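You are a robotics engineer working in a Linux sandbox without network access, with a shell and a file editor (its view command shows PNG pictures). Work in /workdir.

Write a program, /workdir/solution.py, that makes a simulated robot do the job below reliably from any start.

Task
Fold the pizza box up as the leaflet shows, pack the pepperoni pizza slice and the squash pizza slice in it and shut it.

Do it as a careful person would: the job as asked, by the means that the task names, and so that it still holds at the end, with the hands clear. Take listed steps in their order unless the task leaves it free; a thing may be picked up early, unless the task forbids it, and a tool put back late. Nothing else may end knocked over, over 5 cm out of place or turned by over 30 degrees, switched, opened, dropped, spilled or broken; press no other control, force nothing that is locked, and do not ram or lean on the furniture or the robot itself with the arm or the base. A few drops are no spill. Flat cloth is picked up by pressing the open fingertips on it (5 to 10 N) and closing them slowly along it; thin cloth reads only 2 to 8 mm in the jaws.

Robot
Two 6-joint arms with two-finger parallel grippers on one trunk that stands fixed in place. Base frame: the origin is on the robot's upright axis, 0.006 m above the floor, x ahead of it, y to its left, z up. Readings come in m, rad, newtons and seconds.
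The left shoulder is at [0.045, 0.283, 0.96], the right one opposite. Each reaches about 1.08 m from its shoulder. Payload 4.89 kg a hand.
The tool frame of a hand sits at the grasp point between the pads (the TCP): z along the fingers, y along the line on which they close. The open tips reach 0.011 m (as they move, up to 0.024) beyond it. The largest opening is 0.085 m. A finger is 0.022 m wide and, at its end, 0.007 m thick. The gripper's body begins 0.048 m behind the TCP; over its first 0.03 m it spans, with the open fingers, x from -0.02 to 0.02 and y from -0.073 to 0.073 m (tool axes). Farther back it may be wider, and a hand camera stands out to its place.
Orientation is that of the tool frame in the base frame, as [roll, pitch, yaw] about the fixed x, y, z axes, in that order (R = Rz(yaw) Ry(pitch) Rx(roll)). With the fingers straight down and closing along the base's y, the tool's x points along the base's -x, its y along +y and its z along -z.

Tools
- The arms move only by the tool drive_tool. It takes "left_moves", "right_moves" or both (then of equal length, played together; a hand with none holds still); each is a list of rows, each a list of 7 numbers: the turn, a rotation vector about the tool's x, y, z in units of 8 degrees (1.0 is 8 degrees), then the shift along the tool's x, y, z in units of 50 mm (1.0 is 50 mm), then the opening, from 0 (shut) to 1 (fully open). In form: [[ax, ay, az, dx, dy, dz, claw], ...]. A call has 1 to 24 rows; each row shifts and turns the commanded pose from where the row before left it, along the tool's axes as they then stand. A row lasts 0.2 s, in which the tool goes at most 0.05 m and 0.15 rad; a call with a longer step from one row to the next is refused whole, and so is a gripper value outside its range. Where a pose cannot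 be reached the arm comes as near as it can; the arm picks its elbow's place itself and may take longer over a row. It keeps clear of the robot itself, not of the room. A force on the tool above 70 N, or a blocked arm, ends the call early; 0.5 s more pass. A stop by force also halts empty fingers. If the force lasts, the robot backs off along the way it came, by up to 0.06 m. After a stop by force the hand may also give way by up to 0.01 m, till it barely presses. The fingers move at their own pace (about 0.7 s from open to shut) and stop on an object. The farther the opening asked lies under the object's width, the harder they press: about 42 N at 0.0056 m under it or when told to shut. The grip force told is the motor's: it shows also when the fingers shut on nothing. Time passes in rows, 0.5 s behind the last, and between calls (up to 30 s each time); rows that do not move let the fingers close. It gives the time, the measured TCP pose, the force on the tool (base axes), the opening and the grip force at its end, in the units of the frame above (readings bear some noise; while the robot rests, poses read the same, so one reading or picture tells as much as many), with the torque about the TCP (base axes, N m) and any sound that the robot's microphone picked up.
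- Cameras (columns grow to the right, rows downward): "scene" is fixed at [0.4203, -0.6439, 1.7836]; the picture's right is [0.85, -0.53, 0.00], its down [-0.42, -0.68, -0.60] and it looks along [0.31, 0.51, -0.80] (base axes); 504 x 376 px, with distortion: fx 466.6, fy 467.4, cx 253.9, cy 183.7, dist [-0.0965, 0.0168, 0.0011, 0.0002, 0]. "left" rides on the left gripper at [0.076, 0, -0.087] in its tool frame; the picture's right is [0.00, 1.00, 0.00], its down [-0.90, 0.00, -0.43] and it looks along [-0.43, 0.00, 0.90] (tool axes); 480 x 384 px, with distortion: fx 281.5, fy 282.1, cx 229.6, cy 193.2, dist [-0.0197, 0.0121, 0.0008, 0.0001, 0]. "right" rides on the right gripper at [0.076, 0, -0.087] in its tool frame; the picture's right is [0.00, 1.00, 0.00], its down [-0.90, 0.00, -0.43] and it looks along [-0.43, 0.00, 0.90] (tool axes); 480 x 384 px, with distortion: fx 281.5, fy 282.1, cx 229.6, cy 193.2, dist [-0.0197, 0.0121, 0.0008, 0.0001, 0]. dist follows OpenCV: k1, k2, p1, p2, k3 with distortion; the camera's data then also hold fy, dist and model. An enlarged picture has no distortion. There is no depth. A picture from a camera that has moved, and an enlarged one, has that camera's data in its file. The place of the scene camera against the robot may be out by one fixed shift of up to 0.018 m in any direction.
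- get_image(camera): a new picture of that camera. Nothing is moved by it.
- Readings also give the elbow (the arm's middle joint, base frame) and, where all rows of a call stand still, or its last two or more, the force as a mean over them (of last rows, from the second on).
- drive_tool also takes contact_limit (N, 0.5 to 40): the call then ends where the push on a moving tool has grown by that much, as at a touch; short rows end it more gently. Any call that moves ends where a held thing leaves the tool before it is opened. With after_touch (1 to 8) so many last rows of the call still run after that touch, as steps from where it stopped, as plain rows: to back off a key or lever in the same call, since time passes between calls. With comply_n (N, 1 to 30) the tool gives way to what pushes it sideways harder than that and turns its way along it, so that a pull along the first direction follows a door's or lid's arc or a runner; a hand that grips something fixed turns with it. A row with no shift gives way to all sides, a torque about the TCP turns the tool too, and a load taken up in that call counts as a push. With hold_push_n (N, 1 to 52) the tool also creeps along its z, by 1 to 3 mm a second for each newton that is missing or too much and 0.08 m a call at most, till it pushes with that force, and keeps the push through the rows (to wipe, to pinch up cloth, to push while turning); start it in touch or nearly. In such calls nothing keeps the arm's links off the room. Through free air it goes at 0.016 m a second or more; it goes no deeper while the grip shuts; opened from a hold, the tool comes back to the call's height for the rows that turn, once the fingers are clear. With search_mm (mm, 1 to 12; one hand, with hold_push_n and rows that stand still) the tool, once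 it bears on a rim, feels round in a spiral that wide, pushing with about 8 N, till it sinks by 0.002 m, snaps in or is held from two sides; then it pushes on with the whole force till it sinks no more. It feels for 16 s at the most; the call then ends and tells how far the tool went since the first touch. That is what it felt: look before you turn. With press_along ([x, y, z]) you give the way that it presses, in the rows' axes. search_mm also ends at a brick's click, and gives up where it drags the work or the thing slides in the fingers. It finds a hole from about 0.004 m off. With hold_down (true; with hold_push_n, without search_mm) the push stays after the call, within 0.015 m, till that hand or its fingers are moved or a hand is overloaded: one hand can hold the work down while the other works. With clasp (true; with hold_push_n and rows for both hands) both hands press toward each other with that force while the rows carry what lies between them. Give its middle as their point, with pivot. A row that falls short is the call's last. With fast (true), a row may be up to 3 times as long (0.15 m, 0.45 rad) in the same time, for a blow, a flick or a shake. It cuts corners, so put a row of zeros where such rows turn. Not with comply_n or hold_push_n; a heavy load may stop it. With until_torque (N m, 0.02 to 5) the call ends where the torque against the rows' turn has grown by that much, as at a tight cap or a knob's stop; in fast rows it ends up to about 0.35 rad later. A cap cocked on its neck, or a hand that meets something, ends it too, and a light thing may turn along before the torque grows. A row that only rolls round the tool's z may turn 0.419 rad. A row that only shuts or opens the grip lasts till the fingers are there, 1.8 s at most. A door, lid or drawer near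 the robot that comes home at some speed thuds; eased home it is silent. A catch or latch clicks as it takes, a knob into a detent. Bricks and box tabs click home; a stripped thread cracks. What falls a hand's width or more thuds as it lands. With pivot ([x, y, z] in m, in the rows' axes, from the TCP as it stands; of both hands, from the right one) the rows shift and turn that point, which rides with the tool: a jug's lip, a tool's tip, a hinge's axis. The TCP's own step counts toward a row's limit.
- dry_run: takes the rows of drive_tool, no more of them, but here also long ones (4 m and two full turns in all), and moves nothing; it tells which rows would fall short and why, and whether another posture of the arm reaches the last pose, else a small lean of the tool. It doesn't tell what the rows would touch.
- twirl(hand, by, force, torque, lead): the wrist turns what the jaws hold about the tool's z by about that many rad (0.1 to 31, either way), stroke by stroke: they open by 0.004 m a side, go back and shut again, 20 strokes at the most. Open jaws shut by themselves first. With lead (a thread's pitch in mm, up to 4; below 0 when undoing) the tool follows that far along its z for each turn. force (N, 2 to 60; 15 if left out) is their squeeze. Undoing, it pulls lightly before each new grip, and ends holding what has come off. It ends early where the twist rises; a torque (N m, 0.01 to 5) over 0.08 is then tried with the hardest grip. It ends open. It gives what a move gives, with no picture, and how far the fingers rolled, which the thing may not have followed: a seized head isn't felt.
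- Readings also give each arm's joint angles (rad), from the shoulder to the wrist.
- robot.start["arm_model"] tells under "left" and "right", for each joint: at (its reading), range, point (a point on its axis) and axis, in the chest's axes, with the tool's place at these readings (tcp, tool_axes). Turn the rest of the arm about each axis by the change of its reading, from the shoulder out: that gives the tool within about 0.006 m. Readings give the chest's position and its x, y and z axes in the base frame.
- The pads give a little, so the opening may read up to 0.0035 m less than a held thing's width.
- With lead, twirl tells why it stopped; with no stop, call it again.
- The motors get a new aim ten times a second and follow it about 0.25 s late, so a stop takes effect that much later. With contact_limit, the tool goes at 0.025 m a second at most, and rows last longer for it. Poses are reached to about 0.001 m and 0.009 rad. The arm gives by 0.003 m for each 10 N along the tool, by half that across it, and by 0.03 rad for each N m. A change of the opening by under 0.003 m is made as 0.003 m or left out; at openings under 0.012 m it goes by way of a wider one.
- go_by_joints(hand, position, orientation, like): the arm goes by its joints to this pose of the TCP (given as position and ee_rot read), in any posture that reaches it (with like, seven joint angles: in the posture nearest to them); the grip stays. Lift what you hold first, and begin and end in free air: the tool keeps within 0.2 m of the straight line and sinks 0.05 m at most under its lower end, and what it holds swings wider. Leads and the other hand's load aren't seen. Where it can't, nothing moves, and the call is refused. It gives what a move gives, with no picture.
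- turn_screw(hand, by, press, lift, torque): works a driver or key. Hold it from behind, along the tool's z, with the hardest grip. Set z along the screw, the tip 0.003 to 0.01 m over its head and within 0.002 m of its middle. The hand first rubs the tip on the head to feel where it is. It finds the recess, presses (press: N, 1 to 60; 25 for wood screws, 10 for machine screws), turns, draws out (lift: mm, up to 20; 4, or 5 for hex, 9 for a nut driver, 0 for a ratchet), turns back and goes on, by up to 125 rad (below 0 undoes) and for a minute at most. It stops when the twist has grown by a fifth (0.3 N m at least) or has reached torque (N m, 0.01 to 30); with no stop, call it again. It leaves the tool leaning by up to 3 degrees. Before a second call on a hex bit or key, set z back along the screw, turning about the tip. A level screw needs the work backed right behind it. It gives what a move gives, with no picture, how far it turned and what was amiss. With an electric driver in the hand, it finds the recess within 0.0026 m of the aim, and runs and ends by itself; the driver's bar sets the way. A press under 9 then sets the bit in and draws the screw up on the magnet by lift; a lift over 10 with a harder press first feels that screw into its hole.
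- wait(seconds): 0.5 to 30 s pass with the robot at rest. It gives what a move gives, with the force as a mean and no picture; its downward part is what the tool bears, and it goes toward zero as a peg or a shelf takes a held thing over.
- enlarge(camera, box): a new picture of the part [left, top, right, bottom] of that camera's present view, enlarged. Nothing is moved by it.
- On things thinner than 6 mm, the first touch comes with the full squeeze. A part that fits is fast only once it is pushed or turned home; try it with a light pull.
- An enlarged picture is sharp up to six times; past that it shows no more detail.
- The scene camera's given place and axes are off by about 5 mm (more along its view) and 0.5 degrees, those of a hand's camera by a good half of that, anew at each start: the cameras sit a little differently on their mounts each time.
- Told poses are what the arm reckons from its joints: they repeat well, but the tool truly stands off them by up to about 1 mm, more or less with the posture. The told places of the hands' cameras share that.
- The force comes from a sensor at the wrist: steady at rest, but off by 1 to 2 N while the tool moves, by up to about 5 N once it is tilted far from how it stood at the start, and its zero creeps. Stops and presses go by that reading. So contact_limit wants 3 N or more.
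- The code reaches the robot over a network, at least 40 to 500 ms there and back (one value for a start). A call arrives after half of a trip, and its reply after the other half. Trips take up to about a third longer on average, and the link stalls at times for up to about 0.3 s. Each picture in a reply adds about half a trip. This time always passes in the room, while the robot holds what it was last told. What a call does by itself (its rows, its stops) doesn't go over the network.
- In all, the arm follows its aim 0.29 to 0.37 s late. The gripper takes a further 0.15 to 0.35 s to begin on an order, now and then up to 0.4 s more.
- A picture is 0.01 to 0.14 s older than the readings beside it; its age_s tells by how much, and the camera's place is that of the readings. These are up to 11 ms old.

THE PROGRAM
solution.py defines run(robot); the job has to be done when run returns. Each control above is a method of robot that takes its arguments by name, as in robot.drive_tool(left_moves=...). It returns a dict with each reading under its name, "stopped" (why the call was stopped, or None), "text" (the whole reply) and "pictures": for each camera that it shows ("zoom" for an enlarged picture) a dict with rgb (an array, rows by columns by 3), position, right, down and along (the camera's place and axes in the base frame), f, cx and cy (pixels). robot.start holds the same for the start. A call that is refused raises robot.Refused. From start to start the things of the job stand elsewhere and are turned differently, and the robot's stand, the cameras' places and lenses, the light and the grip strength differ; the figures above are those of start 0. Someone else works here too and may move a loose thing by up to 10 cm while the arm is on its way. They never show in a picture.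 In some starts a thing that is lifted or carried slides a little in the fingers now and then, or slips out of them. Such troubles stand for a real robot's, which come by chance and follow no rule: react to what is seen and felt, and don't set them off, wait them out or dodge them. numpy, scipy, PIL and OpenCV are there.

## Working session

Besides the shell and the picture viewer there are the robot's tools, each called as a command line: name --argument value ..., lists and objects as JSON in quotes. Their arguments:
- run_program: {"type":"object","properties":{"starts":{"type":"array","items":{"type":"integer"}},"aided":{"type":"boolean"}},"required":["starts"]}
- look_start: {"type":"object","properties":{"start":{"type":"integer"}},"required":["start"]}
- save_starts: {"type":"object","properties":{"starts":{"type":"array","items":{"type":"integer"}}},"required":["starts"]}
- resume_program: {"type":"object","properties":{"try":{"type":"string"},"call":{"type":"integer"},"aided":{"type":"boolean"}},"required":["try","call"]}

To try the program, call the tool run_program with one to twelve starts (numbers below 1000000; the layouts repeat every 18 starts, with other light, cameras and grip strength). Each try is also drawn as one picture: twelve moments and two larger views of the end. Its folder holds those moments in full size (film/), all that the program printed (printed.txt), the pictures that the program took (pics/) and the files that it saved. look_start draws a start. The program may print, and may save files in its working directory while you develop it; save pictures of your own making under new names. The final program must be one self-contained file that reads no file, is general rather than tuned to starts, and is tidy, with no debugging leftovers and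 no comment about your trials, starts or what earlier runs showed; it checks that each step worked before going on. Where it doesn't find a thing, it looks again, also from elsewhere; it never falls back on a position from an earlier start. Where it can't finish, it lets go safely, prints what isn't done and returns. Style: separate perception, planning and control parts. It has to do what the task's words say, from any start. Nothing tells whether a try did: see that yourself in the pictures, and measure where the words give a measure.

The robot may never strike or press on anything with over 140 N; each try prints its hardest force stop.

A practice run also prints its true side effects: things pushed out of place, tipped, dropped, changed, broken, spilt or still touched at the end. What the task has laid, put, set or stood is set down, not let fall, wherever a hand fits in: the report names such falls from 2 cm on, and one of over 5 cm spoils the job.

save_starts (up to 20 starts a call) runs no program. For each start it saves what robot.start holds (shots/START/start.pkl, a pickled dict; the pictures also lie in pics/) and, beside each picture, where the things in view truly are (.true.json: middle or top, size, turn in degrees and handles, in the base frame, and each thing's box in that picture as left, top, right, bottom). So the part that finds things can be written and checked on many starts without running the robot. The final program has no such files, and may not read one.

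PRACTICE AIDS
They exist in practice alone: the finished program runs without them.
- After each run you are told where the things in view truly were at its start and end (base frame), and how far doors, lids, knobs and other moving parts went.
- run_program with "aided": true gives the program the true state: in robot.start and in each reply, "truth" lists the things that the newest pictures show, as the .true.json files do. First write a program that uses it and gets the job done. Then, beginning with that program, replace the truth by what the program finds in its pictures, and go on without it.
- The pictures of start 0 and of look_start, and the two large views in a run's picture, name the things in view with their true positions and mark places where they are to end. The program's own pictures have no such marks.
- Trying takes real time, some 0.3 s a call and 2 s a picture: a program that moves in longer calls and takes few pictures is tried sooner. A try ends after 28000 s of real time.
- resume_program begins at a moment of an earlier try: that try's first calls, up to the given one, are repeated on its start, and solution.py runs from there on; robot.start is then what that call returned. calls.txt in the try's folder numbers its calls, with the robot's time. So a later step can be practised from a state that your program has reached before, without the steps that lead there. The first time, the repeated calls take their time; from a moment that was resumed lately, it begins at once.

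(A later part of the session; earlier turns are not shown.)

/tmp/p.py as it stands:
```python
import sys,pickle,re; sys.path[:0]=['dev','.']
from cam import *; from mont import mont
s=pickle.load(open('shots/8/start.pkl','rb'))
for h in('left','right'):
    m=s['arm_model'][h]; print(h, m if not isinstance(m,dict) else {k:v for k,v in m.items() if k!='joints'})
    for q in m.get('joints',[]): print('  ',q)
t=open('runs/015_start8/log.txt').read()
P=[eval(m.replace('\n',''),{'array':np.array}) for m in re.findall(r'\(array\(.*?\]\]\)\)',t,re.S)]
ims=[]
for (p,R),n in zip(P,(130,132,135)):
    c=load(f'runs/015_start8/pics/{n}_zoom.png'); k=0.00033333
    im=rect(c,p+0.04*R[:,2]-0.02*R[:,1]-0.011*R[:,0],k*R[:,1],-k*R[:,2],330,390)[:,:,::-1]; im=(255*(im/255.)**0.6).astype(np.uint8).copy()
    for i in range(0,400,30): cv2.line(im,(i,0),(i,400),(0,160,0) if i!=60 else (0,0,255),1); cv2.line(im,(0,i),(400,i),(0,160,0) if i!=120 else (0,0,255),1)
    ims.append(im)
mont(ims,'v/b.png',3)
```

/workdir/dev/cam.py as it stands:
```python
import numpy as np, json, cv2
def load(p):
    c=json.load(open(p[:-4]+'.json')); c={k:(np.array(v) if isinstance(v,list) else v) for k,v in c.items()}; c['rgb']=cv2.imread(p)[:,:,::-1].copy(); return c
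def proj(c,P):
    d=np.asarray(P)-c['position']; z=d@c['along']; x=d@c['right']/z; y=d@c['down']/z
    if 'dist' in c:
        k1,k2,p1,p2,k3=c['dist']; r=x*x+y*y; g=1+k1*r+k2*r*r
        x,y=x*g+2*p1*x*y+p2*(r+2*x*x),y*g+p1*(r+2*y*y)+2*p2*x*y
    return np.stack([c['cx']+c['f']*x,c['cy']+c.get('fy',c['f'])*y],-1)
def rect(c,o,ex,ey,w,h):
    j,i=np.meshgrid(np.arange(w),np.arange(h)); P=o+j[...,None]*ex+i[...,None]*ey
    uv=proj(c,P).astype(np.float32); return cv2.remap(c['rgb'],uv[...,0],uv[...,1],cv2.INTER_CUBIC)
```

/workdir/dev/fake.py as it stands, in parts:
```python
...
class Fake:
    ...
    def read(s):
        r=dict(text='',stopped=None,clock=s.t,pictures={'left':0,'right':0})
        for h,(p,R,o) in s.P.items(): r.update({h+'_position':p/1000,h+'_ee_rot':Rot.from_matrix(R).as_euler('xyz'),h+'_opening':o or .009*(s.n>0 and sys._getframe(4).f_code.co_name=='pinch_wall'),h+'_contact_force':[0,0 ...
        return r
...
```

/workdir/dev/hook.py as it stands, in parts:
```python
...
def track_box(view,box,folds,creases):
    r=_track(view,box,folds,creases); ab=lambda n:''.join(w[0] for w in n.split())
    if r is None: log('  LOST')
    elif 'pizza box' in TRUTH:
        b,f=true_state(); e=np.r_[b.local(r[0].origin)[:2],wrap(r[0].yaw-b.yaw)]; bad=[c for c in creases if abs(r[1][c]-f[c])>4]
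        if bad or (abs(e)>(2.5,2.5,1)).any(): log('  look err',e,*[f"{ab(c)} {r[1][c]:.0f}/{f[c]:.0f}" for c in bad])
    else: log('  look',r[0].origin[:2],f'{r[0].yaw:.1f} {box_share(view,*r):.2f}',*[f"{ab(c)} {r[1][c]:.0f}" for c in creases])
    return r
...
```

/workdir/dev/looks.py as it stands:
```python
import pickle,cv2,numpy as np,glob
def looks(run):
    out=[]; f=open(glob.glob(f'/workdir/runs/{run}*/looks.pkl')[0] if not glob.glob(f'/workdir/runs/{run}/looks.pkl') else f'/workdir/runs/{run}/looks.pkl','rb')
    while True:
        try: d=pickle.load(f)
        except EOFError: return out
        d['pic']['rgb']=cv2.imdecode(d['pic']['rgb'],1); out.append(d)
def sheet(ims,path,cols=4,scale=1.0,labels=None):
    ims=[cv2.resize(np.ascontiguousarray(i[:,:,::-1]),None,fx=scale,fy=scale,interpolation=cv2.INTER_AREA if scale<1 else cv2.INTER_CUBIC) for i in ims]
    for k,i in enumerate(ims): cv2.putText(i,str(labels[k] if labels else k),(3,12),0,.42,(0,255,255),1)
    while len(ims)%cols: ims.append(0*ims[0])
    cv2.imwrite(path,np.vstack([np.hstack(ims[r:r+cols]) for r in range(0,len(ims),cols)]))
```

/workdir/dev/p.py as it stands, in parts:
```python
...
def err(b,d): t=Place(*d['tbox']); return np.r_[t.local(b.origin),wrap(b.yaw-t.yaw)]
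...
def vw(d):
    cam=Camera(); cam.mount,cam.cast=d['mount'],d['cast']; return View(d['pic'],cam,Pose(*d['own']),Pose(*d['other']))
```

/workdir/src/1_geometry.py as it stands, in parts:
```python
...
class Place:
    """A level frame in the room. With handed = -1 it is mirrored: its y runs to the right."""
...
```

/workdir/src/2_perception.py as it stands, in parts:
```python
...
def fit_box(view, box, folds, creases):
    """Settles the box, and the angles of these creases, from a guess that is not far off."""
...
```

View /workdir/v/a.png

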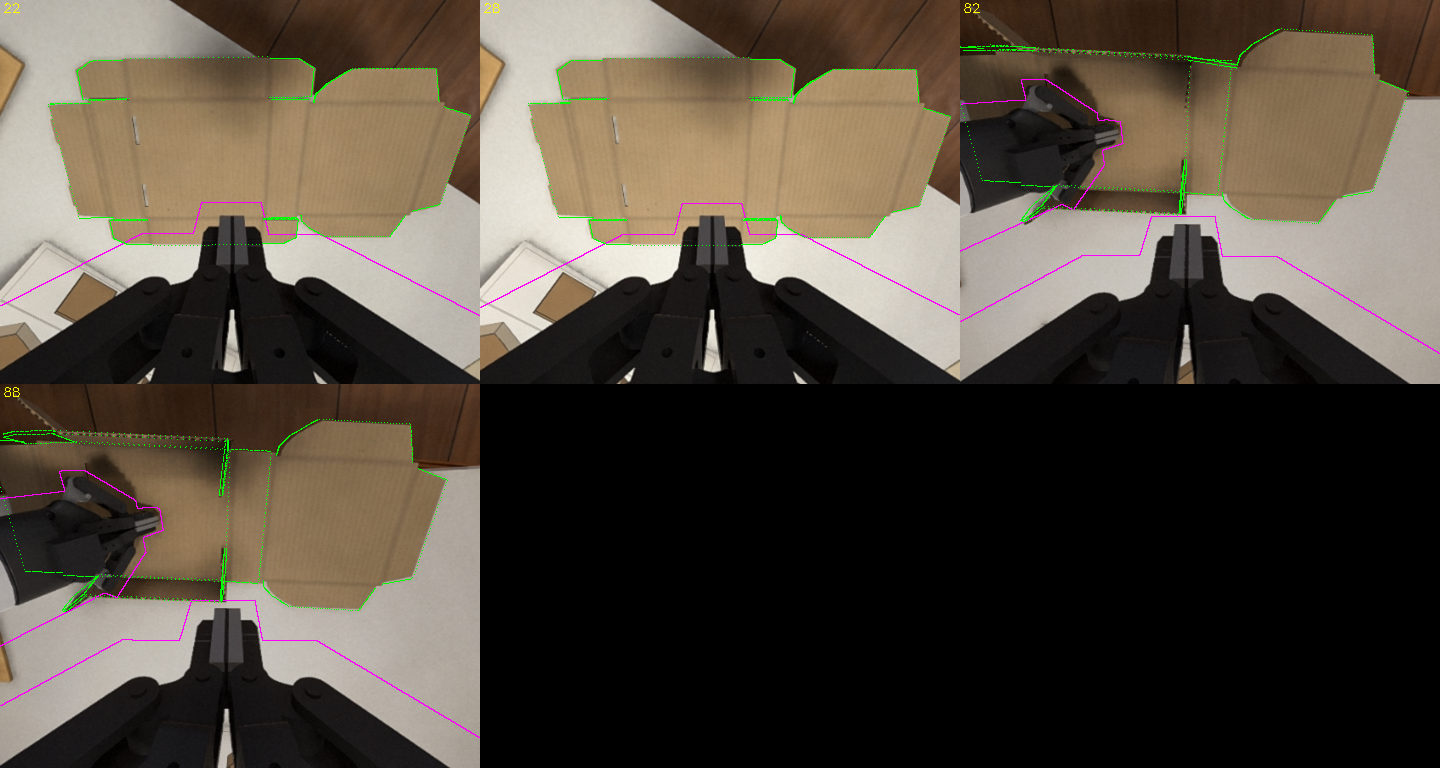

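```bash
cd /workdir && cat > /tmp/a.py <<'E'
exec(open('/workdir/dev/p.py').read())
import glob,os
from multiprocessing import Pool
cv2.setNumThreads(1)
def one(r):
    L=looks(r); o=[r[-5:]]
    E=[d for d in L if d['tag']=='fold_ears/look']; S=[d for d in L if d['tag'].startswith('slide_to_edge/look')]; Rl=[d for d in L if d['tag'].startswith('raise_')]
    for d in (S[-1],E[0],Rl[0]):
        v=vw(d); a=fit_box(v,Place(*d['box']),d['folds'],d['creases']); b=fit_box(v,Place(*d['box']),d['tfolds'],[])
        o.append(f"{err(a[0],d)[1]:5.1f}/{err(b[0],d)[1]:5.1f}")
    t=E[0]['tfolds']; o.append(f"BW{t['back wall']:.1f} LD{t['lid']:.1f} dz{E[0]['box'][0][2]-E[0]['tbox'][0][2]:.1f} {E[0]['mount']} {S[-1]['mount']}")
    return ' '.join(o)
R=[os.path.basename(p) for a in ('044','050') for p in sorted(glob.glob(f'/workdir/runs/{a}*'))]
with Pool(2) as P_: print('\n'.join(P_.map(one,R)))
E
python3 /tmp/a.py
```

```text
art10  -0.6/ -0.6  -1.3/ -0.3  -2.4/ -1.8 BW2.7 LD-1.8 dz0.5 [ 4.8 -1.   0.5 -0.4  0.4 -0.1] [ 0.7  1.9 -6.5 -0.3  0.2 -0.2]
art11  -1.1/ -1.1  -2.1/ -1.5  -3.1/ -0.9 BW2.8 LD-1.6 dz0.1 [ 2.2  0.4  5.  -0.3  0.6  0.3] [-0.9  4.  -2.2  0.1 -0.1 -0.3]
art12  -0.8/ -0.8  -1.3/ -0.3  -1.3/ -0.4 BW2.7 LD-1.5 dz0.5 [ 3.9  1.7  1.4  0.1  0.3 -0.3] [ 2.8  0.7 -0.6 -0.1  0.2 -0.2]
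art13  -0.3/ -0.3  -1.0/ -0.4  -2.4/ -0.4 BW2.6 LD-1.6 dz0.0 [ 3.  -0.8 -2.4  0.3  0.5  0.3] [ 5.1  3.4 -4.5 -0.1 -0.1  0.1]
art14  -0.3/ -0.3  -1.7/ -0.3  -1.6/ -0.3 BW2.7 LD-1.6 dz-0.0 [ 6.7 -1.4  1.7 -0.   0.2  0. ] [ 1.7  3.6 -0.6  0.2  0.6 -0.2]
art18   0.2/  0.2  -1.2/ -0.2  -1.1/ -0.2 BW2.6 LD-1.6 dz0.2 [ 2.4 -1.2  7.8 -0.1  0.6 -0. ] [ 0.7  1.7  2.   0.   0.2 -0. ]
art19  -1.8/ -1.8  -2.9/ -1.9  -3.6/ -1.2 BW2.7 LD-1.6 dz0.1 [ 3.9 -2.4 -0.9  0.1  0.1  0.1] [ 2.3 -0.2 -1.6  0.   0.2  0.2]
art26  -0.5/ -0.5  -0.3/ -0.7  -1.9/ -1.0 BW3.0 LD-1.5 dz-0.2 [ 6.2  0.2  0.2  0.1  0.3 -0.2] [ 0.9  5.6  2.6 -0.1  0.1 -0.1]
art27   0.1/  0.1  -1.0/  0.0  -2.7/  0.1 BW2.9 LD-1.7 dz0.1 [ 0.5  1.5 -3.  -0.1  0.5  0.2] [ 1.9  3.5 -1.5 -0.3  0.2  0.5]
art33  -0.8/ -0.8  -1.7/ -1.2  -3.8/ -0.5 BW2.6 LD-1.6 dz0.0 [ 2.8  1.3 -3.6  0.1  0.6  0.1] [-0.5  4.4 -6.6  0.2  0.1 -0.1]
art37   0.4/  0.4  -4.5/  0.5  -5.0/ -0.0 BW0.1 LD-0.1 dz-0.6 [ 4.5 -1.4  3.9 -0.1  0.4  0.1] [ 0.3  5.6 -4.  -0.   0.2  0. ]
art38   0.1/  0.1  -1.1/ -0.1  -1.3/ -0.3 BW2.8 LD-1.6 dz0.4 [ 3.5 -0.4 -1.6 -0.1  0.1  0.2] [-2.9  7.6  3.9 -0.2  0.2  0. ]
art39   0.2/  0.2  -0.9/  0.1  -1.4/  0.1 BW2.8 LD-1.6 dz0.1 [ 6.2  2.2  4.   0.1  0.2 -0.2] [ 3.5 -0.  -1.4  0.3  0.1 -0.3]
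art40   0.0/  0.0  -1.2/  0.3  -0.9/ -0.0 BW2.6 LD-1.7 dz-0.3 [ 3.6 -2.8  4.4  0.3  0.6 -0.4] [ 2.9  5.   4.3 -0.6  0.1 -0.4]
art41   0.4/  0.4  -1.0/ -0.0  -0.5/  0.7 BW2.7 LD-1.6 dz0.6 [ 1.3  0.7 -6.8  0.4  0.3  0. ] [-0.   2.6  0.7 -0.5  0.1  0.1]
art42  -0.5/ -0.5  -1.3/ -0.3  -1.5/ -0.5 BW2.7 LD-1.6 dz0.1 [ 2.3 -1.8  1.9  0.1  0.3 -0.1] [ 0.4  5.  -5.6 -0.2  0.  -0.3]
art43  -0.2/ -0.2  -0.7/ -0.7  -1.5/ -0.3 BW2.9 LD-1.6 dz0.4 [-2.2  0.5 -0.  -0.   0.3  0.3] [-1.3 -0.3 -1.1 -0.1  0.1 -0.1]
art52   1.4/  1.4  -0.5/ -0.0  -0.3/  0.4 BW2.7 LD-1.6 dz0.7 [ 3.8  0.9  6.  -0.1  0.5 -0.1] [ 1.9  5.3 -4.3 -0.4  0.4 -0.3]
art53  -0.0/ -0.0   0.4/  0.8  -0.9/ -0.0 BW2.7 LD-1.5 dz0.2 [-1.7 -1.3  5.3  0.2 -0.2  0.1] [-0.3 -1.1 -1.5 -0.1 -0.6 -0. ]
```

```bash
cd /workdir && cat > dev/t2.py <<'E'
"""all recorded box looks: error statistics of track_box.  python3 dev/t2.py 050"""
exec(open('/workdir/dev/p.py').read())
import glob,os
from multiprocessing import Pool
cv2.setNumThreads(1)
def one(r):
    out=[]
    for d in looks(r):
        if d['tag'].endswith('/look') and 'tbox' in d:
            t=time.process_time(); v=vw(d); b,f=track_box(v,Place(*d['box']),d['folds'],d['creases'])
            names=set(d['creases'])|{'back wall'}
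            out.append((d['tag'].split('/')[0]+('+' if d['creases'] else ''),r,d['n'],err(b,d)[[0,1,3]],{c:f[c]-d['tfolds'][c] for c in names},time.process_time()-t))
    return out
R=[os.path.basename(p) for a in sys.argv[1:] for p in sorted(glob.glob(f'/workdir/runs/{a}*'))]
with Pool(2) as P_: A=sum(P_.map(one,R),[])
ab=lambda n:''.join(w[0] for w in n.split())
for c in dict.fromkeys(a[0] for a in A):
    B=[a for a in A if a[0]==c]; E=np.array([a[3] for a in B]); F={}
    for a in B:
        for k,e in a[4].items(): F.setdefault(ab(k),[]).append(e)
    print(f'{c:17}',len(B),'mean',E.mean(0),'max',abs(E).max(0),*[f'{k}{min(e):+.0f}{max(e):+.0f}' for k,e in sorted(F.items())],f'{np.mean([a[5] for a in B]):.1f}s')
E
time python3 dev/t2.py 050
```

```text
survey            9 mean [1.2 0.2 0. ] max [1.7 0.9 0.5] bw+0+0 0.4s
slide_to_edge     18 mean [ 0.8  0.2 -0. ] max [1.9 1.4 0.5] bw+0+0 0.4s
fold_side         18 mean [ 0.7  0.6 -0. ] max [1.4 3.6 0.6] bw-2+3 0.4s
fold_side+        18 mean [ 0.7 -1.  -0. ] max [1.2 4.5 0.5] bw+0+3 fbe-2+3 ffe-2+3 fs+0+2 nbe+1+9 nfe-1+41 ns-5-1 1.1s
fold_ears         18 mean [ 0.3 -0.4 -0.1] max [1.9 4.5 0.6] bw+0+3 0.4s
fold_ears+        19 mean [-0.5 -1.1 -0.2] max [3.7 4.7 0.8] bw+1+3 fbe-11-2 ffe+0+4 fs-4+2 nbe-90-1 nfe+0+10 ns-1+6 1.3s
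fold_front_wall+  18 mean [ 0.7 -0.6 -0.1] max [1.7 3.8 0.4] bw+0+3 fw-2+7 0.7s
raise_lid+        9 mean [ 0.6 -1.5 -0.1] max [1.1 5.  0.5] bw+0+1 0.7s
fold_wing         16 mean [0.7 1.1 0.2] max [1.8 2.8 0.6] bw-0+0 0.4s
fold_wing+        16 mean [0.8 1.  0. ] max [1.9 2.2 0.6] bw-0+0 fw-5-1 nw-6-0 0.6s
fold_flap         8 mean [-0.5  0.7 -0.3] max [2.4 1.8 0.4] bw-0+0 0.5s
fold_flap+        8 mean [-0.3  0.2 -0.2] max [2.  3.8 0.6] bw-0+0 f-3+4 1.0s
pack+             32 mean [ 1.  -1.1 -0.1] max [2.  1.9 0.7] bw-3-0 0.8s
shut+             16 mean [ 1.1 -1.4 -0. ] max [1.8 2.3 0.5] bw-3-1 l-2+3 1.0s
push_back+        8 mean [ 0.5 -1.4 -0.2] max [1.2 2.2 0.4] bw-3-0 l-2+15 0.9s
real	1m31.446s
user	2m47.602s
sys	0m0.334s
```

```bash
cd /workdir && wc -l src/*.py && cat src/1_geometry.py src/2_perception.py
```

```text
  184 src/1_geometry.py
  342 src/2_perception.py
  297 src/3_planning.py
  104 src/4_control.py
  519 src/5_job.py
 1446 total
"""Folds a pizza box, packs two slices in it and shuts it.

Flat card cannot be picked off a table, so the blank is first slid out over the table's near
edge, where a finger gets under its flaps. Card springs back, so each crease is folded well
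past a right angle and held there. Lengths are in mm, angles in degrees, forces in N.
"""
from collections import namedtuple
from contextlib import suppress
from functools import partial

import cv2
import numpy as np
from scipy import ndimage
from scipy.optimize import least_squares
from scipy.spatial.transform import Rotation
from scipy.stats import siegelslopes

# ======================================================================== geometry

X, Y, Z = np.eye(3)
Pose = namedtuple("Pose", "p R gap")  # TCP, tool axes, opening of the jaws

MAX_GAP = 85.0
TIP = 24.0  # shut fingertips beyond the TCP
PAD_HALF = 11.0  # half a finger's width
TIP_RADIUS = 12.5  # the shut fingers, seen along the tool's x, are a rod with a round end


def vec(*v):
    return np.array(v, float)


def unit(v):
    return np.asarray(v, float) / np.linalg.norm(v)


def sin(a):
    return np.sin(np.radians(a))


def cos(a):
    return np.cos(np.radians(a))


def heading(v):
    return float(np.degrees(np.arctan2(v[1], v[0])))


def wrap(a, period=360.0):
    return (a + period / 2) % period - period / 2


def rot(axis, angle):
    return cv2.Rodrigues(unit(axis) * np.radians(angle))[0]


def tool(fingers, camera):
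    """Tool axes with the fingers along one direction and the camera toward another."""
    z = unit(fingers)
    x = unit(camera - z * (camera @ z))
    return np.column_stack([x, np.cross(z, x), z])


def tip_reach(gap):
    """How far the fingertips stand beyond the TCP at this opening."""
    return TIP - 0.8 * (57 - np.sqrt(57 ** 2 - (gap / 2 - 2.7) ** 2))


def tip_on(point, R, gap=0.0):
    """The pose that puts the lowest part of the fingertips on a point."""
    down = np.sign(np.round(R.T @ -Z, 3))
    return Pose(point - R @ vec(PAD_HALF * down[0], (6.5 + gap / 2) * down[1], tip_reach(gap)), R, gap)


def shifted(pose, by):
    return pose._replace(p=pose.p + by)


class Place:
    """A level frame in the room. With handed = -1 it is mirrored: its y runs to the right."""

    def __init__(self, origin, yaw, handed=1):
        self.origin, self.yaw, self.handed = np.array(origin, float), yaw, handed
        self.mirror = np.diag([1.0, handed, 1.0])
        self.axes = rot(Z, yaw) @ self.mirror

    def point(self, p):
        return self.origin + np.asarray(p, float) @ self.axes.T

    def local(self, p):
        return (p - self.origin) @ self.axes

    def pose(self, pose):
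        return Pose(self.point(pose.p), self.axes @ pose.R @ self.mirror, pose.gap)

    def local_pose(self, pose):
        return Pose(self.local(pose.p), self.axes.T @ pose.R @ self.mirror, pose.gap)

    def moved(self, dx=0.0, dy=0.0, dyaw=0.0, dz=0.0, about=None):
        origin = self.origin if about is None else about + rot(Z, dyaw) @ (self.origin - about)
        return Place(origin + vec(dx, dy, dz), self.yaw + dyaw, self.handed)


# The box in its own frame: origin in the middle of the base, y toward the lid, x away from
# the robot. `side` is NEAR or FAR, `end` is FRONT or BACK.
NEAR, FAR = FRONT, BACK = -1, 1
CARD = 3.0
SIDE_X, SIDE_H = 86.5, 48.5
EAR_Y = 88.2
WALL_Y, WALL_H, WALL_TOP = 91.5, 48.0, 7.0
LID_Y, LID_L = WALL_Y + WALL_H, 173.3
FLAP_Y = LID_Y + LID_L
WING_X, WING_H = 82.1, 39.0

SIDE = {NEAR: "near side", FAR: "far side"}
WING = {NEAR: "near wing", FAR: "far wing"}
EAR = {(NEAR, FRONT): "near front ear", (FAR, FRONT): "far front ear",
       (NEAR, BACK): "near back ear", (FAR, BACK): "far back ear"}

Panel = namedtuple("Panel", "parent hinge axis outline")


def blank_panels():
    """The panels of the flat blank, each after the one that it hangs on.

    The box can rock on its back crease, so the angles of the base and the back wall are those against the table.
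    """
    def across(parent, *half):
        outline = [(x, y, 0) for x, y in half] + [(-x, y, 0) for x, y in half[::-1]]
        return Panel(parent, half[0][1] * Y, np.sign(half[0][1]) * X, np.array(outline, float))

    def beside(parent, side, axis, *outline):
        points = np.array([(side * x, y, 0) for x, y in outline], float)
        return Panel(parent, points[0], axis, points)

    panels = {
        "base": across(None, (SIDE_X, WALL_Y), (SIDE_X, -WALL_Y))._replace(axis=-X),
        "front wall": across("base", (88, -WALL_Y), (88, -LID_Y)),
        "wall top": across("front wall", (84, -LID_Y), (84, -LID_Y - WALL_TOP)),
        "inner wall": across("wall top", (84, -LID_Y - WALL_TOP), (84, -193)),
        "back wall": across(None, (86, WALL_Y), (86, LID_Y)),
        "lid": across("back wall", (WING_X, LID_Y), (WING_X, FLAP_Y)),
        "flap": across("lid", (76, FLAP_Y), (65, 351.5)),
    }
    for side in (NEAR, FAR):
        panels[SIDE[side]] = beside("base", side, -side * Y,
                                    (SIDE_X, -EAR_Y), (135, -EAR_Y), (135, EAR_Y), (SIDE_X, EAR_Y))
        panels[WING[side]] = beside("lid", side, -side * Y, (WING_X, 146), (92, 148), (104, 160),
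                                    (121, 188), (121, 290), (WING_X, 305))
        for end, tip in ((FRONT, 147), (BACK, 142)):
            outline = (89, EAR_Y), (133, EAR_Y), (133, tip - 20), (122, tip), (89, tip)
            panels[EAR[side, end]] = beside(SIDE[side], side, end * X, *[(x, end * y) for x, y in outline])
    return panels


def crease_at(name, start, stop):
    """The panel that swings about this edge of the named one; None for a cut edge."""
    for other, panel in PANELS.items():
        if name in (other, panel.parent) and not np.cross([start, stop] - panel.hinge, panel.axis).any():
            return other
    return None


PANELS = blank_panels()
CREASES = {name: [crease_at(name, *edge) for edge in zip(panel.outline, np.roll(panel.outline, -1, 0))]
           for name, panel in PANELS.items()}

Slab = namedtuple("Slab", "outline normal thickness plainness")  # a convex plate, and how well each edge shows

SLICE_SIZE = (122.0, 51.0)
SLICE = [Slab(np.array([(x * SLICE_SIZE[0] / 2, y * SLICE_SIZE[1] / 2, 8.5)
                        for x, y in ((-1, -1), (1, -1), (1, 1), (-1, 1))]), Z, 17.0, np.ones(4))]


def box_shape(folds):
    """The panels of the box with their creases folded by these angles."""
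    frames, shape = {None: (np.eye(3), np.zeros(3))}, []
    for name, panel in PANELS.items():
        R, shift = frames[panel.parent]
        turned = R @ rot(panel.axis, folds[name])
        frames[name] = turned, shift + (R - turned) @ panel.hinge
        plainness = vec(*[0.4 * sin(folds[crease]) ** 2 if crease else 1 for crease in CREASES[name]])
        shape.append(Slab(panel.outline @ turned.T + frames[name][1], turned[:, 2], CARD, plainness))
    return shape

# ======================================================================== perception
# A shape is found by laying it over the picture: it should cover the pixels of its colour,
# and its edges should lie on edges.


def ramp(values, zero, one):
    return np.clip((values - zero) / (one - zero), 0, 1)


def sample(image, pixels):
    """The image at these pixels; 0 outside it."""
    at = np.float32(pixels)
    return cv2.remap(image, at if at.ndim == 3 else at[None], None, cv2.INTER_LINEAR).reshape(
        at.shape[:-1] + image.shape[2:])


def gripper_hulls(pose):
    """Corners of convex bodies that enclose a gripper and its camera."""
    def body(*sections):
        return pose.p + np.array([(x, y, z) for z, xs, ys in sections for x in xs for y in ys]) @ pose.R.T

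    half, tip = pose.gap / 2, tip_reach(pose.gap)
    hulls = [body((-60, (-42, 42), (-45, 45)), (-260, (-50, 50), (-50, 50))),
             body((-70, (0, 100), (-28, 28)), (-130, (0, 110), (-28, 28)))]
    for s in (-1, 1):
        hulls += [body((tip + 1, (-13, 13), (s * (half - 2), s * (half + 14))),
                       (tip - 45, (-13, 13), (s * (half - 2), s * (half + 15)))),
                  body((tip - 37, (-21, 21), (s * (half - 3), s * (half + 30))),
                       (-64, (-24, 24), (0, s * (66 + 0.3 * half))))]
    return hulls


class Camera:
    """What is learnt about a hand's camera: its shift and turn against the told place, and its colour cast."""

    def __init__(self):
        self.mount, self.cast = np.zeros(6), None


class View:
    """A picture of a hand's camera, as lightness and two colour ratios in which the table is neutral."""

    def __init__(self, picture, camera, own, other):
        self.picture, self.camera = picture, camera
        self.remount(camera.mount)
        rgb = cv2.GaussianBlur(np.float32(picture["rgb"]), (0, 0), 0.7)
        r, g, b = cv2.split(np.log(rgb + 6))
        self.clear = 1 - self.cover(gripper_hulls(own)[2:] + gripper_hulls(other)) / np.float32(255)
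        grey = (abs(r - g - 0.04) < 0.1) & (abs(g - b - 0.04) < 0.1) & (rgb.max(2) < 250) & (g * self.clear > 4.6)
        if camera.cast is None and grey.mean() > 0.05:
            camera.cast = float(np.median((r - g)[grey])), float(np.median((g - b)[grey]))
        cast = camera.cast or (0.04, 0.04)
        self.light, self.red, self.yellow = g, r - g - cast[0], g - b - cast[1]
        channels = cv2.merge([self.light, 2.5 * self.red, 1.5 * self.yellow])
        dx, dy = (cv2.Sobel(channels, -1, i, 1 - i) / 8 for i in (1, 0))
        self.edges = cv2.merge([(dx * dx).sum(2), (dx * dy).sum(2), (dy * dy).sum(2), self.clear])

    def remount(self, mount):
        told = np.array([self.picture[axis] for axis in ("right", "down", "along")])
        self.eye = 1000 * np.array(self.picture["position"]) + mount[:3] @ told
        self.axes = Rotation.from_rotvec(mount[3:], degrees=True).as_matrix() @ told

    def project(self, points):
        cam, d = self.picture, (points - self.eye) @ self.axes.T
        x, y = np.moveaxis(d[..., :2] / np.maximum(d[..., 2:], 10), -1, 0)
        k1, k2, p1, p2, _ = cam["dist"]
        r2 = np.minimum(x * x + y * y, 1.5)
        swell = 1 + k1 * r2 + k2 * r2 * r2 + 2 * p1 * y + 2 * p2 * x
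        return np.stack([cam["cx"] + cam["f"] * (x * swell + p2 * r2),
                         cam["cy"] + cam["fy"] * (y * swell + p1 * r2)], -1)

    def cover(self, bodies):
        """The pixels that convex bodies cover, as 255."""
        image = np.zeros(self.picture["rgb"].shape[:2], np.uint8)
        for corners in bodies:
            cv2.fillConvexPoly(image, cv2.convexHull(np.int32(16 * self.project(corners))), 255, shift=4)
        return image

    def table(self):
        return ramp(np.maximum(abs(self.red), abs(self.yellow)), 0.14, 0.07) * ramp(self.light, 4.1, 4.4)

    def card(self):
        tan = ramp(self.red - 0.8 * self.yellow, 0.03, -0.01) * ramp(self.red, 0.06, 0.1)
        return (2 * tan * ramp(self.yellow, 0.09, 0.15) * ramp(self.yellow, 0.46, 0.32) - 1) * self.clear

    def pepperoni(self):
        return ramp(self.red - self.yellow, 0.08, 0.16) * ramp(self.red, 0.12, 0.18) * self.clear

    def pizza(self, height):
        """Cheese, which is yellower than wood or at least than the sauce on it, crust and pepperoni."""
        def closed(image, mm):
            size = 2 * int(mm / 2 * scale) + 1
            return cv2.morphologyEx(image, cv2.MORPH_CLOSE, cv2.getStructuringElement(cv2.MORPH_ELLIPSE, (size, size)))

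        scale = self.picture["f"] / (self.eye[2] - height)
        red, yellow, spots = (cv2.GaussianBlur(image, (0, 0), max(1, scale))
                              for image in (self.red, self.yellow, self.pepperoni()))
        ruddy = (red - 0.58 * yellow) * self.clear
        cheese = np.maximum(ramp(ruddy, -0.04, -0.08), ramp(closed(ruddy, 25) - ruddy, 0.03, 0.05) * (ruddy < 0.01))
        crust = ramp(yellow, 0.52, 0.6) * ramp(ruddy, 0.1, 0.05)
        baked = np.maximum(cheese * ramp(yellow, 0.18, 0.24), crust) * ramp(self.light, 3.8, 4.1)
        return (1.5 * closed(np.maximum(baked * self.clear, spots), 11) - 0.5) * self.clear


def corners(place, shape):
    return [place.point(np.vstack([s.outline + k * s.thickness * s.normal for k in (-0.5, 0.5)])) for s in shape]


def edge_points(view, place, shape, count=14):
    """Points on the edges of a shape, the edges' normals in the picture, and how many pixels of them show."""
    eye, steps = place.local(view.eye), (np.arange(count)[:, None, None] + 0.5) / count
    points, tangents, shares, outwards = [], [], [], []
    for outline, normal, thickness, plainness in shape:
        sides = np.roll(outline, -1, 0) - outline
        out = sides @ np.cross(np.eye(3), normal)
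        out *= np.sign(out[0] @ (outline[0] - outline[2])) / np.linalg.norm(out, axis=1, keepdims=True)
        middle = outline + steps * sides
        facing = np.sign(normal @ (eye - outline[0])) * normal * thickness / 2
        points += [middle + facing, middle - facing]
        tangents += [sides / count] * 2
        seen = ((eye - middle) * out).sum(2) / np.linalg.norm(eye - middle, axis=2)
        shares += [plainness * np.ones_like(seen), plainness * np.maximum(seen, 0)]
        outwards.append(out)
    points, tangents, shares = np.hstack(points), np.vstack(tangents), np.hstack(shares)
    rays = eye - points
    for (outline, normal, *_), out in zip(shape, outwards):
        far = (outline[0] - points) @ normal / (rays @ normal + 1e-9)
        inside = ((points + far[..., None] * rays) @ out.T < (outline * out).sum(1)).all(2)
        shares[inside & (far > 0)] = 0
    along = view.project(place.point(points + tangents)) - view.project(place.point(points))
    length = np.linalg.norm(along, axis=2) + 1e-9
    shown = shares > 0
    return place.point(points[shown]), (along[..., ::-1] * (1, -1) / length[..., None])[shown], (shares * length)[shown]


def edge_strength(view, pixels, normals):
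    """Positive on an edge of the picture that has this normal, negative on plain ground, 0 out of sight."""
    xx, xy, yy, clear = np.moveaxis(sample(view.edges, pixels), -1, 0)
    nx, ny = normals.T
    slope = np.sqrt(np.maximum(xx * nx * nx + 2 * xy * nx * ny + yy * ny * ny, 0))
    return clear * (slope / (slope + 0.12) - 0.25)


def agreement(view, colour, place, shape):
    points, normals, lengths = edge_points(view, place, shape)
    covered = view.cover(corners(place, shape))
    return (cv2.mean(colour, covered)[0] * cv2.countNonZero(covered) / 8
            + lengths @ edge_strength(view, view.project(points), normals))


def climb(score, start, steps):
    """Pattern search for the best score."""
    best, top = np.array(start, float), score(start)
    for scale in (4, 2, 1, 0.4):
        for _ in range(2):
            for move in np.diag(steps) * scale:
                for way in (move, -move):
                    before = top
                    while (value := score(best + way)) > top:
                        best, top = best + way, value
                    if top > before:
                        break
    return best


def level_grid(centre, reach, cell):
    x, y = np.meshgrid(*[np.arange(-(reach // cell), reach // cell + 1) * cell] * 2)
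    return centre + np.stack([x, y, 0 * x], -1)


def search(colour, stencil, turns):
    """Where and how turned a stencil best covers a colour and leaves its surroundings free of it, in cells."""
    rim = cv2.dilate(stencil, np.ones((9, 9), np.uint8)) - stencil
    half, best = len(stencil) // 2, (-np.inf,)
    colour = np.pad(colour, half)
    for turn in turns:
        spun = cv2.warpAffine(stencil - rim, cv2.getRotationMatrix2D((half, half), -float(turn), 1), stencil.shape)
        _, value, _, spot = cv2.minMaxLoc(cv2.matchTemplate(colour, spun, cv2.TM_CCORR))
        best = max(best, (value, *spot, turn))
    return vec(*best[1:3]) + half - len(colour) // 2, best[3]


def search_box(views, box, folds, reach, turns):
    cell = 4
    floor = level_grid(box.origin, reach + 380, cell)
    card = sum(sample(view.card(), view.project(floor)) for view in views)
    stencil, eye = np.zeros((191, 191), np.float32), views[0].eye - box.origin
    for body in corners(box, box_shape(folds)):
        rays = body - views[0].eye
        shadow = eye[:2] - rays[:, :2] * eye[2] / rays[:, 2:]
        cv2.fillConvexPoly(stencil, cv2.convexHull(np.int32(np.round(shadow / cell + 95))), 1)
    shift, turn = search(np.clip(card, -1, 1), stencil, turns)
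    return box.moved(*shift * cell, turn)


def fit_box(view, box, folds, creases):
    """Settles the box, and the angles of these creases, from a guess that is not far off."""
    def score(place, angles):
        return agreement(view, card, place, box_shape(angles))

    def settled(free):
        def state(v):
            return box.moved(*v[:3], about=middle), {**folds, **dict(zip(free, v[3:]))}

        start = [0, 0, 0] + [folds[name] for name in free]
        return state(climb(lambda v: score(*state(v)), start, [1, 1, 0.5] + [1.5] * len(free)))

    def scanned(name):
        angles = folds[name], *range(-80 if name in EAR.values() else 0, 130, 4)
        return max(({**folds, name: a} for a in angles), key=lambda tried: score(box, tried))

    card = view.card()
    points, _, lengths = edge_points(view, box, box_shape(folds))
    middle = np.average(points, 0, lengths * sample(view.clear, view.project(points)) + 1e-6)
    for name in creases:
        if PANELS[name].hinge[0] == 0:
            folds = scanned(name)
    box, folds = settled([])
    for name in creases:
        folds = scanned(name)
    return settled(creases)


def outline_share(view, colour, place, shape):
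    """The share of the shape's outline that has the colour within and not without."""
    covered, square = view.cover(corners(place, shape)), np.ones((3, 3), np.uint8)
    within, without = (abs(np.float32(step(covered, square, iterations=6)) - step(covered, square, iterations=2))
                       * view.clear / 255 for step in (cv2.erode, cv2.dilate))
    return min((within * (colour > -0.3)).sum() / (within.sum() + 100),
               (without * (colour < 0.3)).sum() / (without.sum() + 100))


def find_blank(views):
    """The flat blank, and roughly how high it lies; None if it is not in view."""
    def score(v):
        return sum(agreement(view, card, box.moved(*v), shape) for view, card in zip(views, cards))

    folds = dict.fromkeys(PANELS, 0.0)
    shape, cards = box_shape(folds), [view.card() for view in views]
    box = search_box(views, Place((780, 0, 740), 0), folds, 400, range(-180, 180, 4))
    for _ in range(2):
        box = box.moved(*climb(score, np.zeros(4), (1.5, 1.5, 0.5, 2)))
    if max(outline_share(view, card, box, shape) for view, card in zip(views, cards)) < 0.75:
        return None
    return Place(box.origin, wrap(box.yaw, 180), 1 if abs(wrap(box.yaw)) < 90 else -1)


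def box_share(view, box, folds):
    return outline_share(view, view.card(), box, box_shape(folds))


def track_box(view, box, folds, creases):
    """The box and its creases, looked for farther off where it is not as expected; None if it is lost."""
    def share(state):
        return box_share(view, *state)

    best = fit_box(view, box, folds, creases)
    if share(best) < 0.85:
        for _ in range(2):
            box = search_box([view], box, folds, 150, range(-45, 46, 3))
        best = max(best, fit_box(view, box, folds, creases), key=share)
    return best if share(best) > 0.65 else None


def calibrate(views, blank):
    """Fits the flat blank, whose height is known, together with the way the cameras sit on the hands."""
    def misses(v):
        place, errors = blank.moved(*v[:3]), [v[3:] / np.tile((3, 3, 3, 0.3, 0.3, 0.3), 2)]
        for view, (local, normals, found) in zip(views, matches):
            view.camera.mount = v[3:].reshape(2, 6)[int(view.camera is views[0].camera)]
            view.remount(view.camera.mount)
            errors.append(((view.project(place.point(local)) - found) * normals).sum(1))
        return np.concatenate(errors)

    shape, offsets, matches = box_shape(dict.fromkeys(PANELS, 0.0)), np.linspace(-4, 4, 33), []
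    for view in views:
        card = view.card()
        seen = blank.moved(*climb(lambda v: agreement(view, card, blank.moved(*v), shape), np.zeros(4), (1, 1, 0.4, 1)))
        points, normals, _ = edge_points(view, seen, shape)
        pixels = view.project(points)
        strength = edge_strength(view, pixels + offsets[:, None, None] * normals, normals)
        peak = np.maximum(strength - strength.max(0) + 0.08, 0)
        found = pixels + (offsets @ peak / peak.sum(0))[:, None] * normals
        inner, outer = (sample(card, found + k * normals) for k in (-4, 4))
        good = (inner * outer < -0.7) & (points[:, 2] > seen.origin[2])
        matches.append((seen.local(points[good]), normals[good], found[good]))
    v = least_squares(misses, np.zeros(15), loss="soft_l1", f_scale=0.7).x
    misses(v)
    return blank.moved(*v[:3])


def find_table_edge(view, box):
    """The table's near edge: a frame on it at y = 0, with x onto the table; None if it does not show."""
    floor = level_grid(vec(view.eye[0], view.eye[1], box.origin[2] - CARD / 2), 330, 1.5)
    pixels, table = view.project(floor), view.table()
    beside = (1 - table) * (view.card() < 0)
    before = ndimage.uniform_filter1d(sample(beside * view.clear, pixels), 13, axis=1, origin=6)
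    behind = ndimage.uniform_filter1d(sample(table * view.clear, pixels), 13, axis=1, origin=-6)
    step = before * behind
    rows = np.flatnonzero(step.max(1) > 0.7)
    if len(rows) < 100:
        return None
    x, y, _ = floor[rows, step[rows].argmax(1)].T
    slope, offset = siegelslopes(x, y)
    return Place((offset, 0, box.origin[2]), -np.degrees(np.arctan(slope)), box.handed)


def find_slice(view, kind, height, leeway=0.0):
    """The slice of this kind, whose underside is at about this height; None if it is not in view."""
    def state(v):
        rise = np.clip(v[3], -leeway, leeway)
        return place.moved(*v[:2] + rise * sight[:2] / sight[2], v[2], rise)

    cell, top = 2.5, height + SLICE[0].thickness
    ahead = view.eye + view.axes[2] * (top - view.eye[2]) / view.axes[2, 2]
    pizza, spots = view.pizza(top), view.pepperoni()
    colour = pizza + (3 * spots - 0.3 * view.clear if kind == "pepperoni" else -3 * spots)
    stencil = np.float32((abs(level_grid(np.zeros(3), 85, cell)[..., :2]) < np.divide(SLICE_SIZE, 2)).all(2))
    shift, turn = search(sample(colour, view.project(level_grid(ahead, 400, cell))), stencil, range(-90, 90, 5))
    place = Place((*ahead[:2] + shift * cell, height), turn)
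    sight = place.origin + 12 * Z - view.eye
    place = state(climb(lambda v: agreement(view, pizza, state(v), SLICE), np.zeros(4), (1, 1, 1, 1)))
    covered = view.cover(corners(place, SLICE))
    filled, spotted = (cv2.mean(image, covered)[0] for image in (pizza, spots))
    return place if filled > 0.25 and (spotted > 0.08) == (kind == "pepperoni") and spotted < 0.5 else None


def topping(view, place):
    """The pattern on a slice that lies at this place, without its light and shade, as a unit vector."""
    x, y = np.meshgrid(np.arange(-56, 57, 1.5), np.arange(-15, 16, 1.5))
    pixels = view.project(place.point(np.stack([x, y, 0 * x + SLICE[0].thickness], -1)))
    patch = cv2.merge([sample(view.light, pixels), sample(view.yellow, pixels)])
    return unit(np.tanh(15 * (cv2.GaussianBlur(patch, (0, 0), 1) - cv2.GaussianBlur(patch, (0, 0), 4))).ravel())


def find_held(view, pattern, expected):
    """A slice with this pattern that may have slid along or down between the fingers; None if it is gone."""
    places = [Place(expected.point((along, aside, -down)), expected.yaw)
              for along in np.arange(-30, 31, 1.5) for aside in (-2, 0, 2) for down in (0, 5, 10)]
    best = max(places, key=lambda place: pattern @ topping(view, place))
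    return best if pattern @ topping(view, best) > 0.55 else None
```

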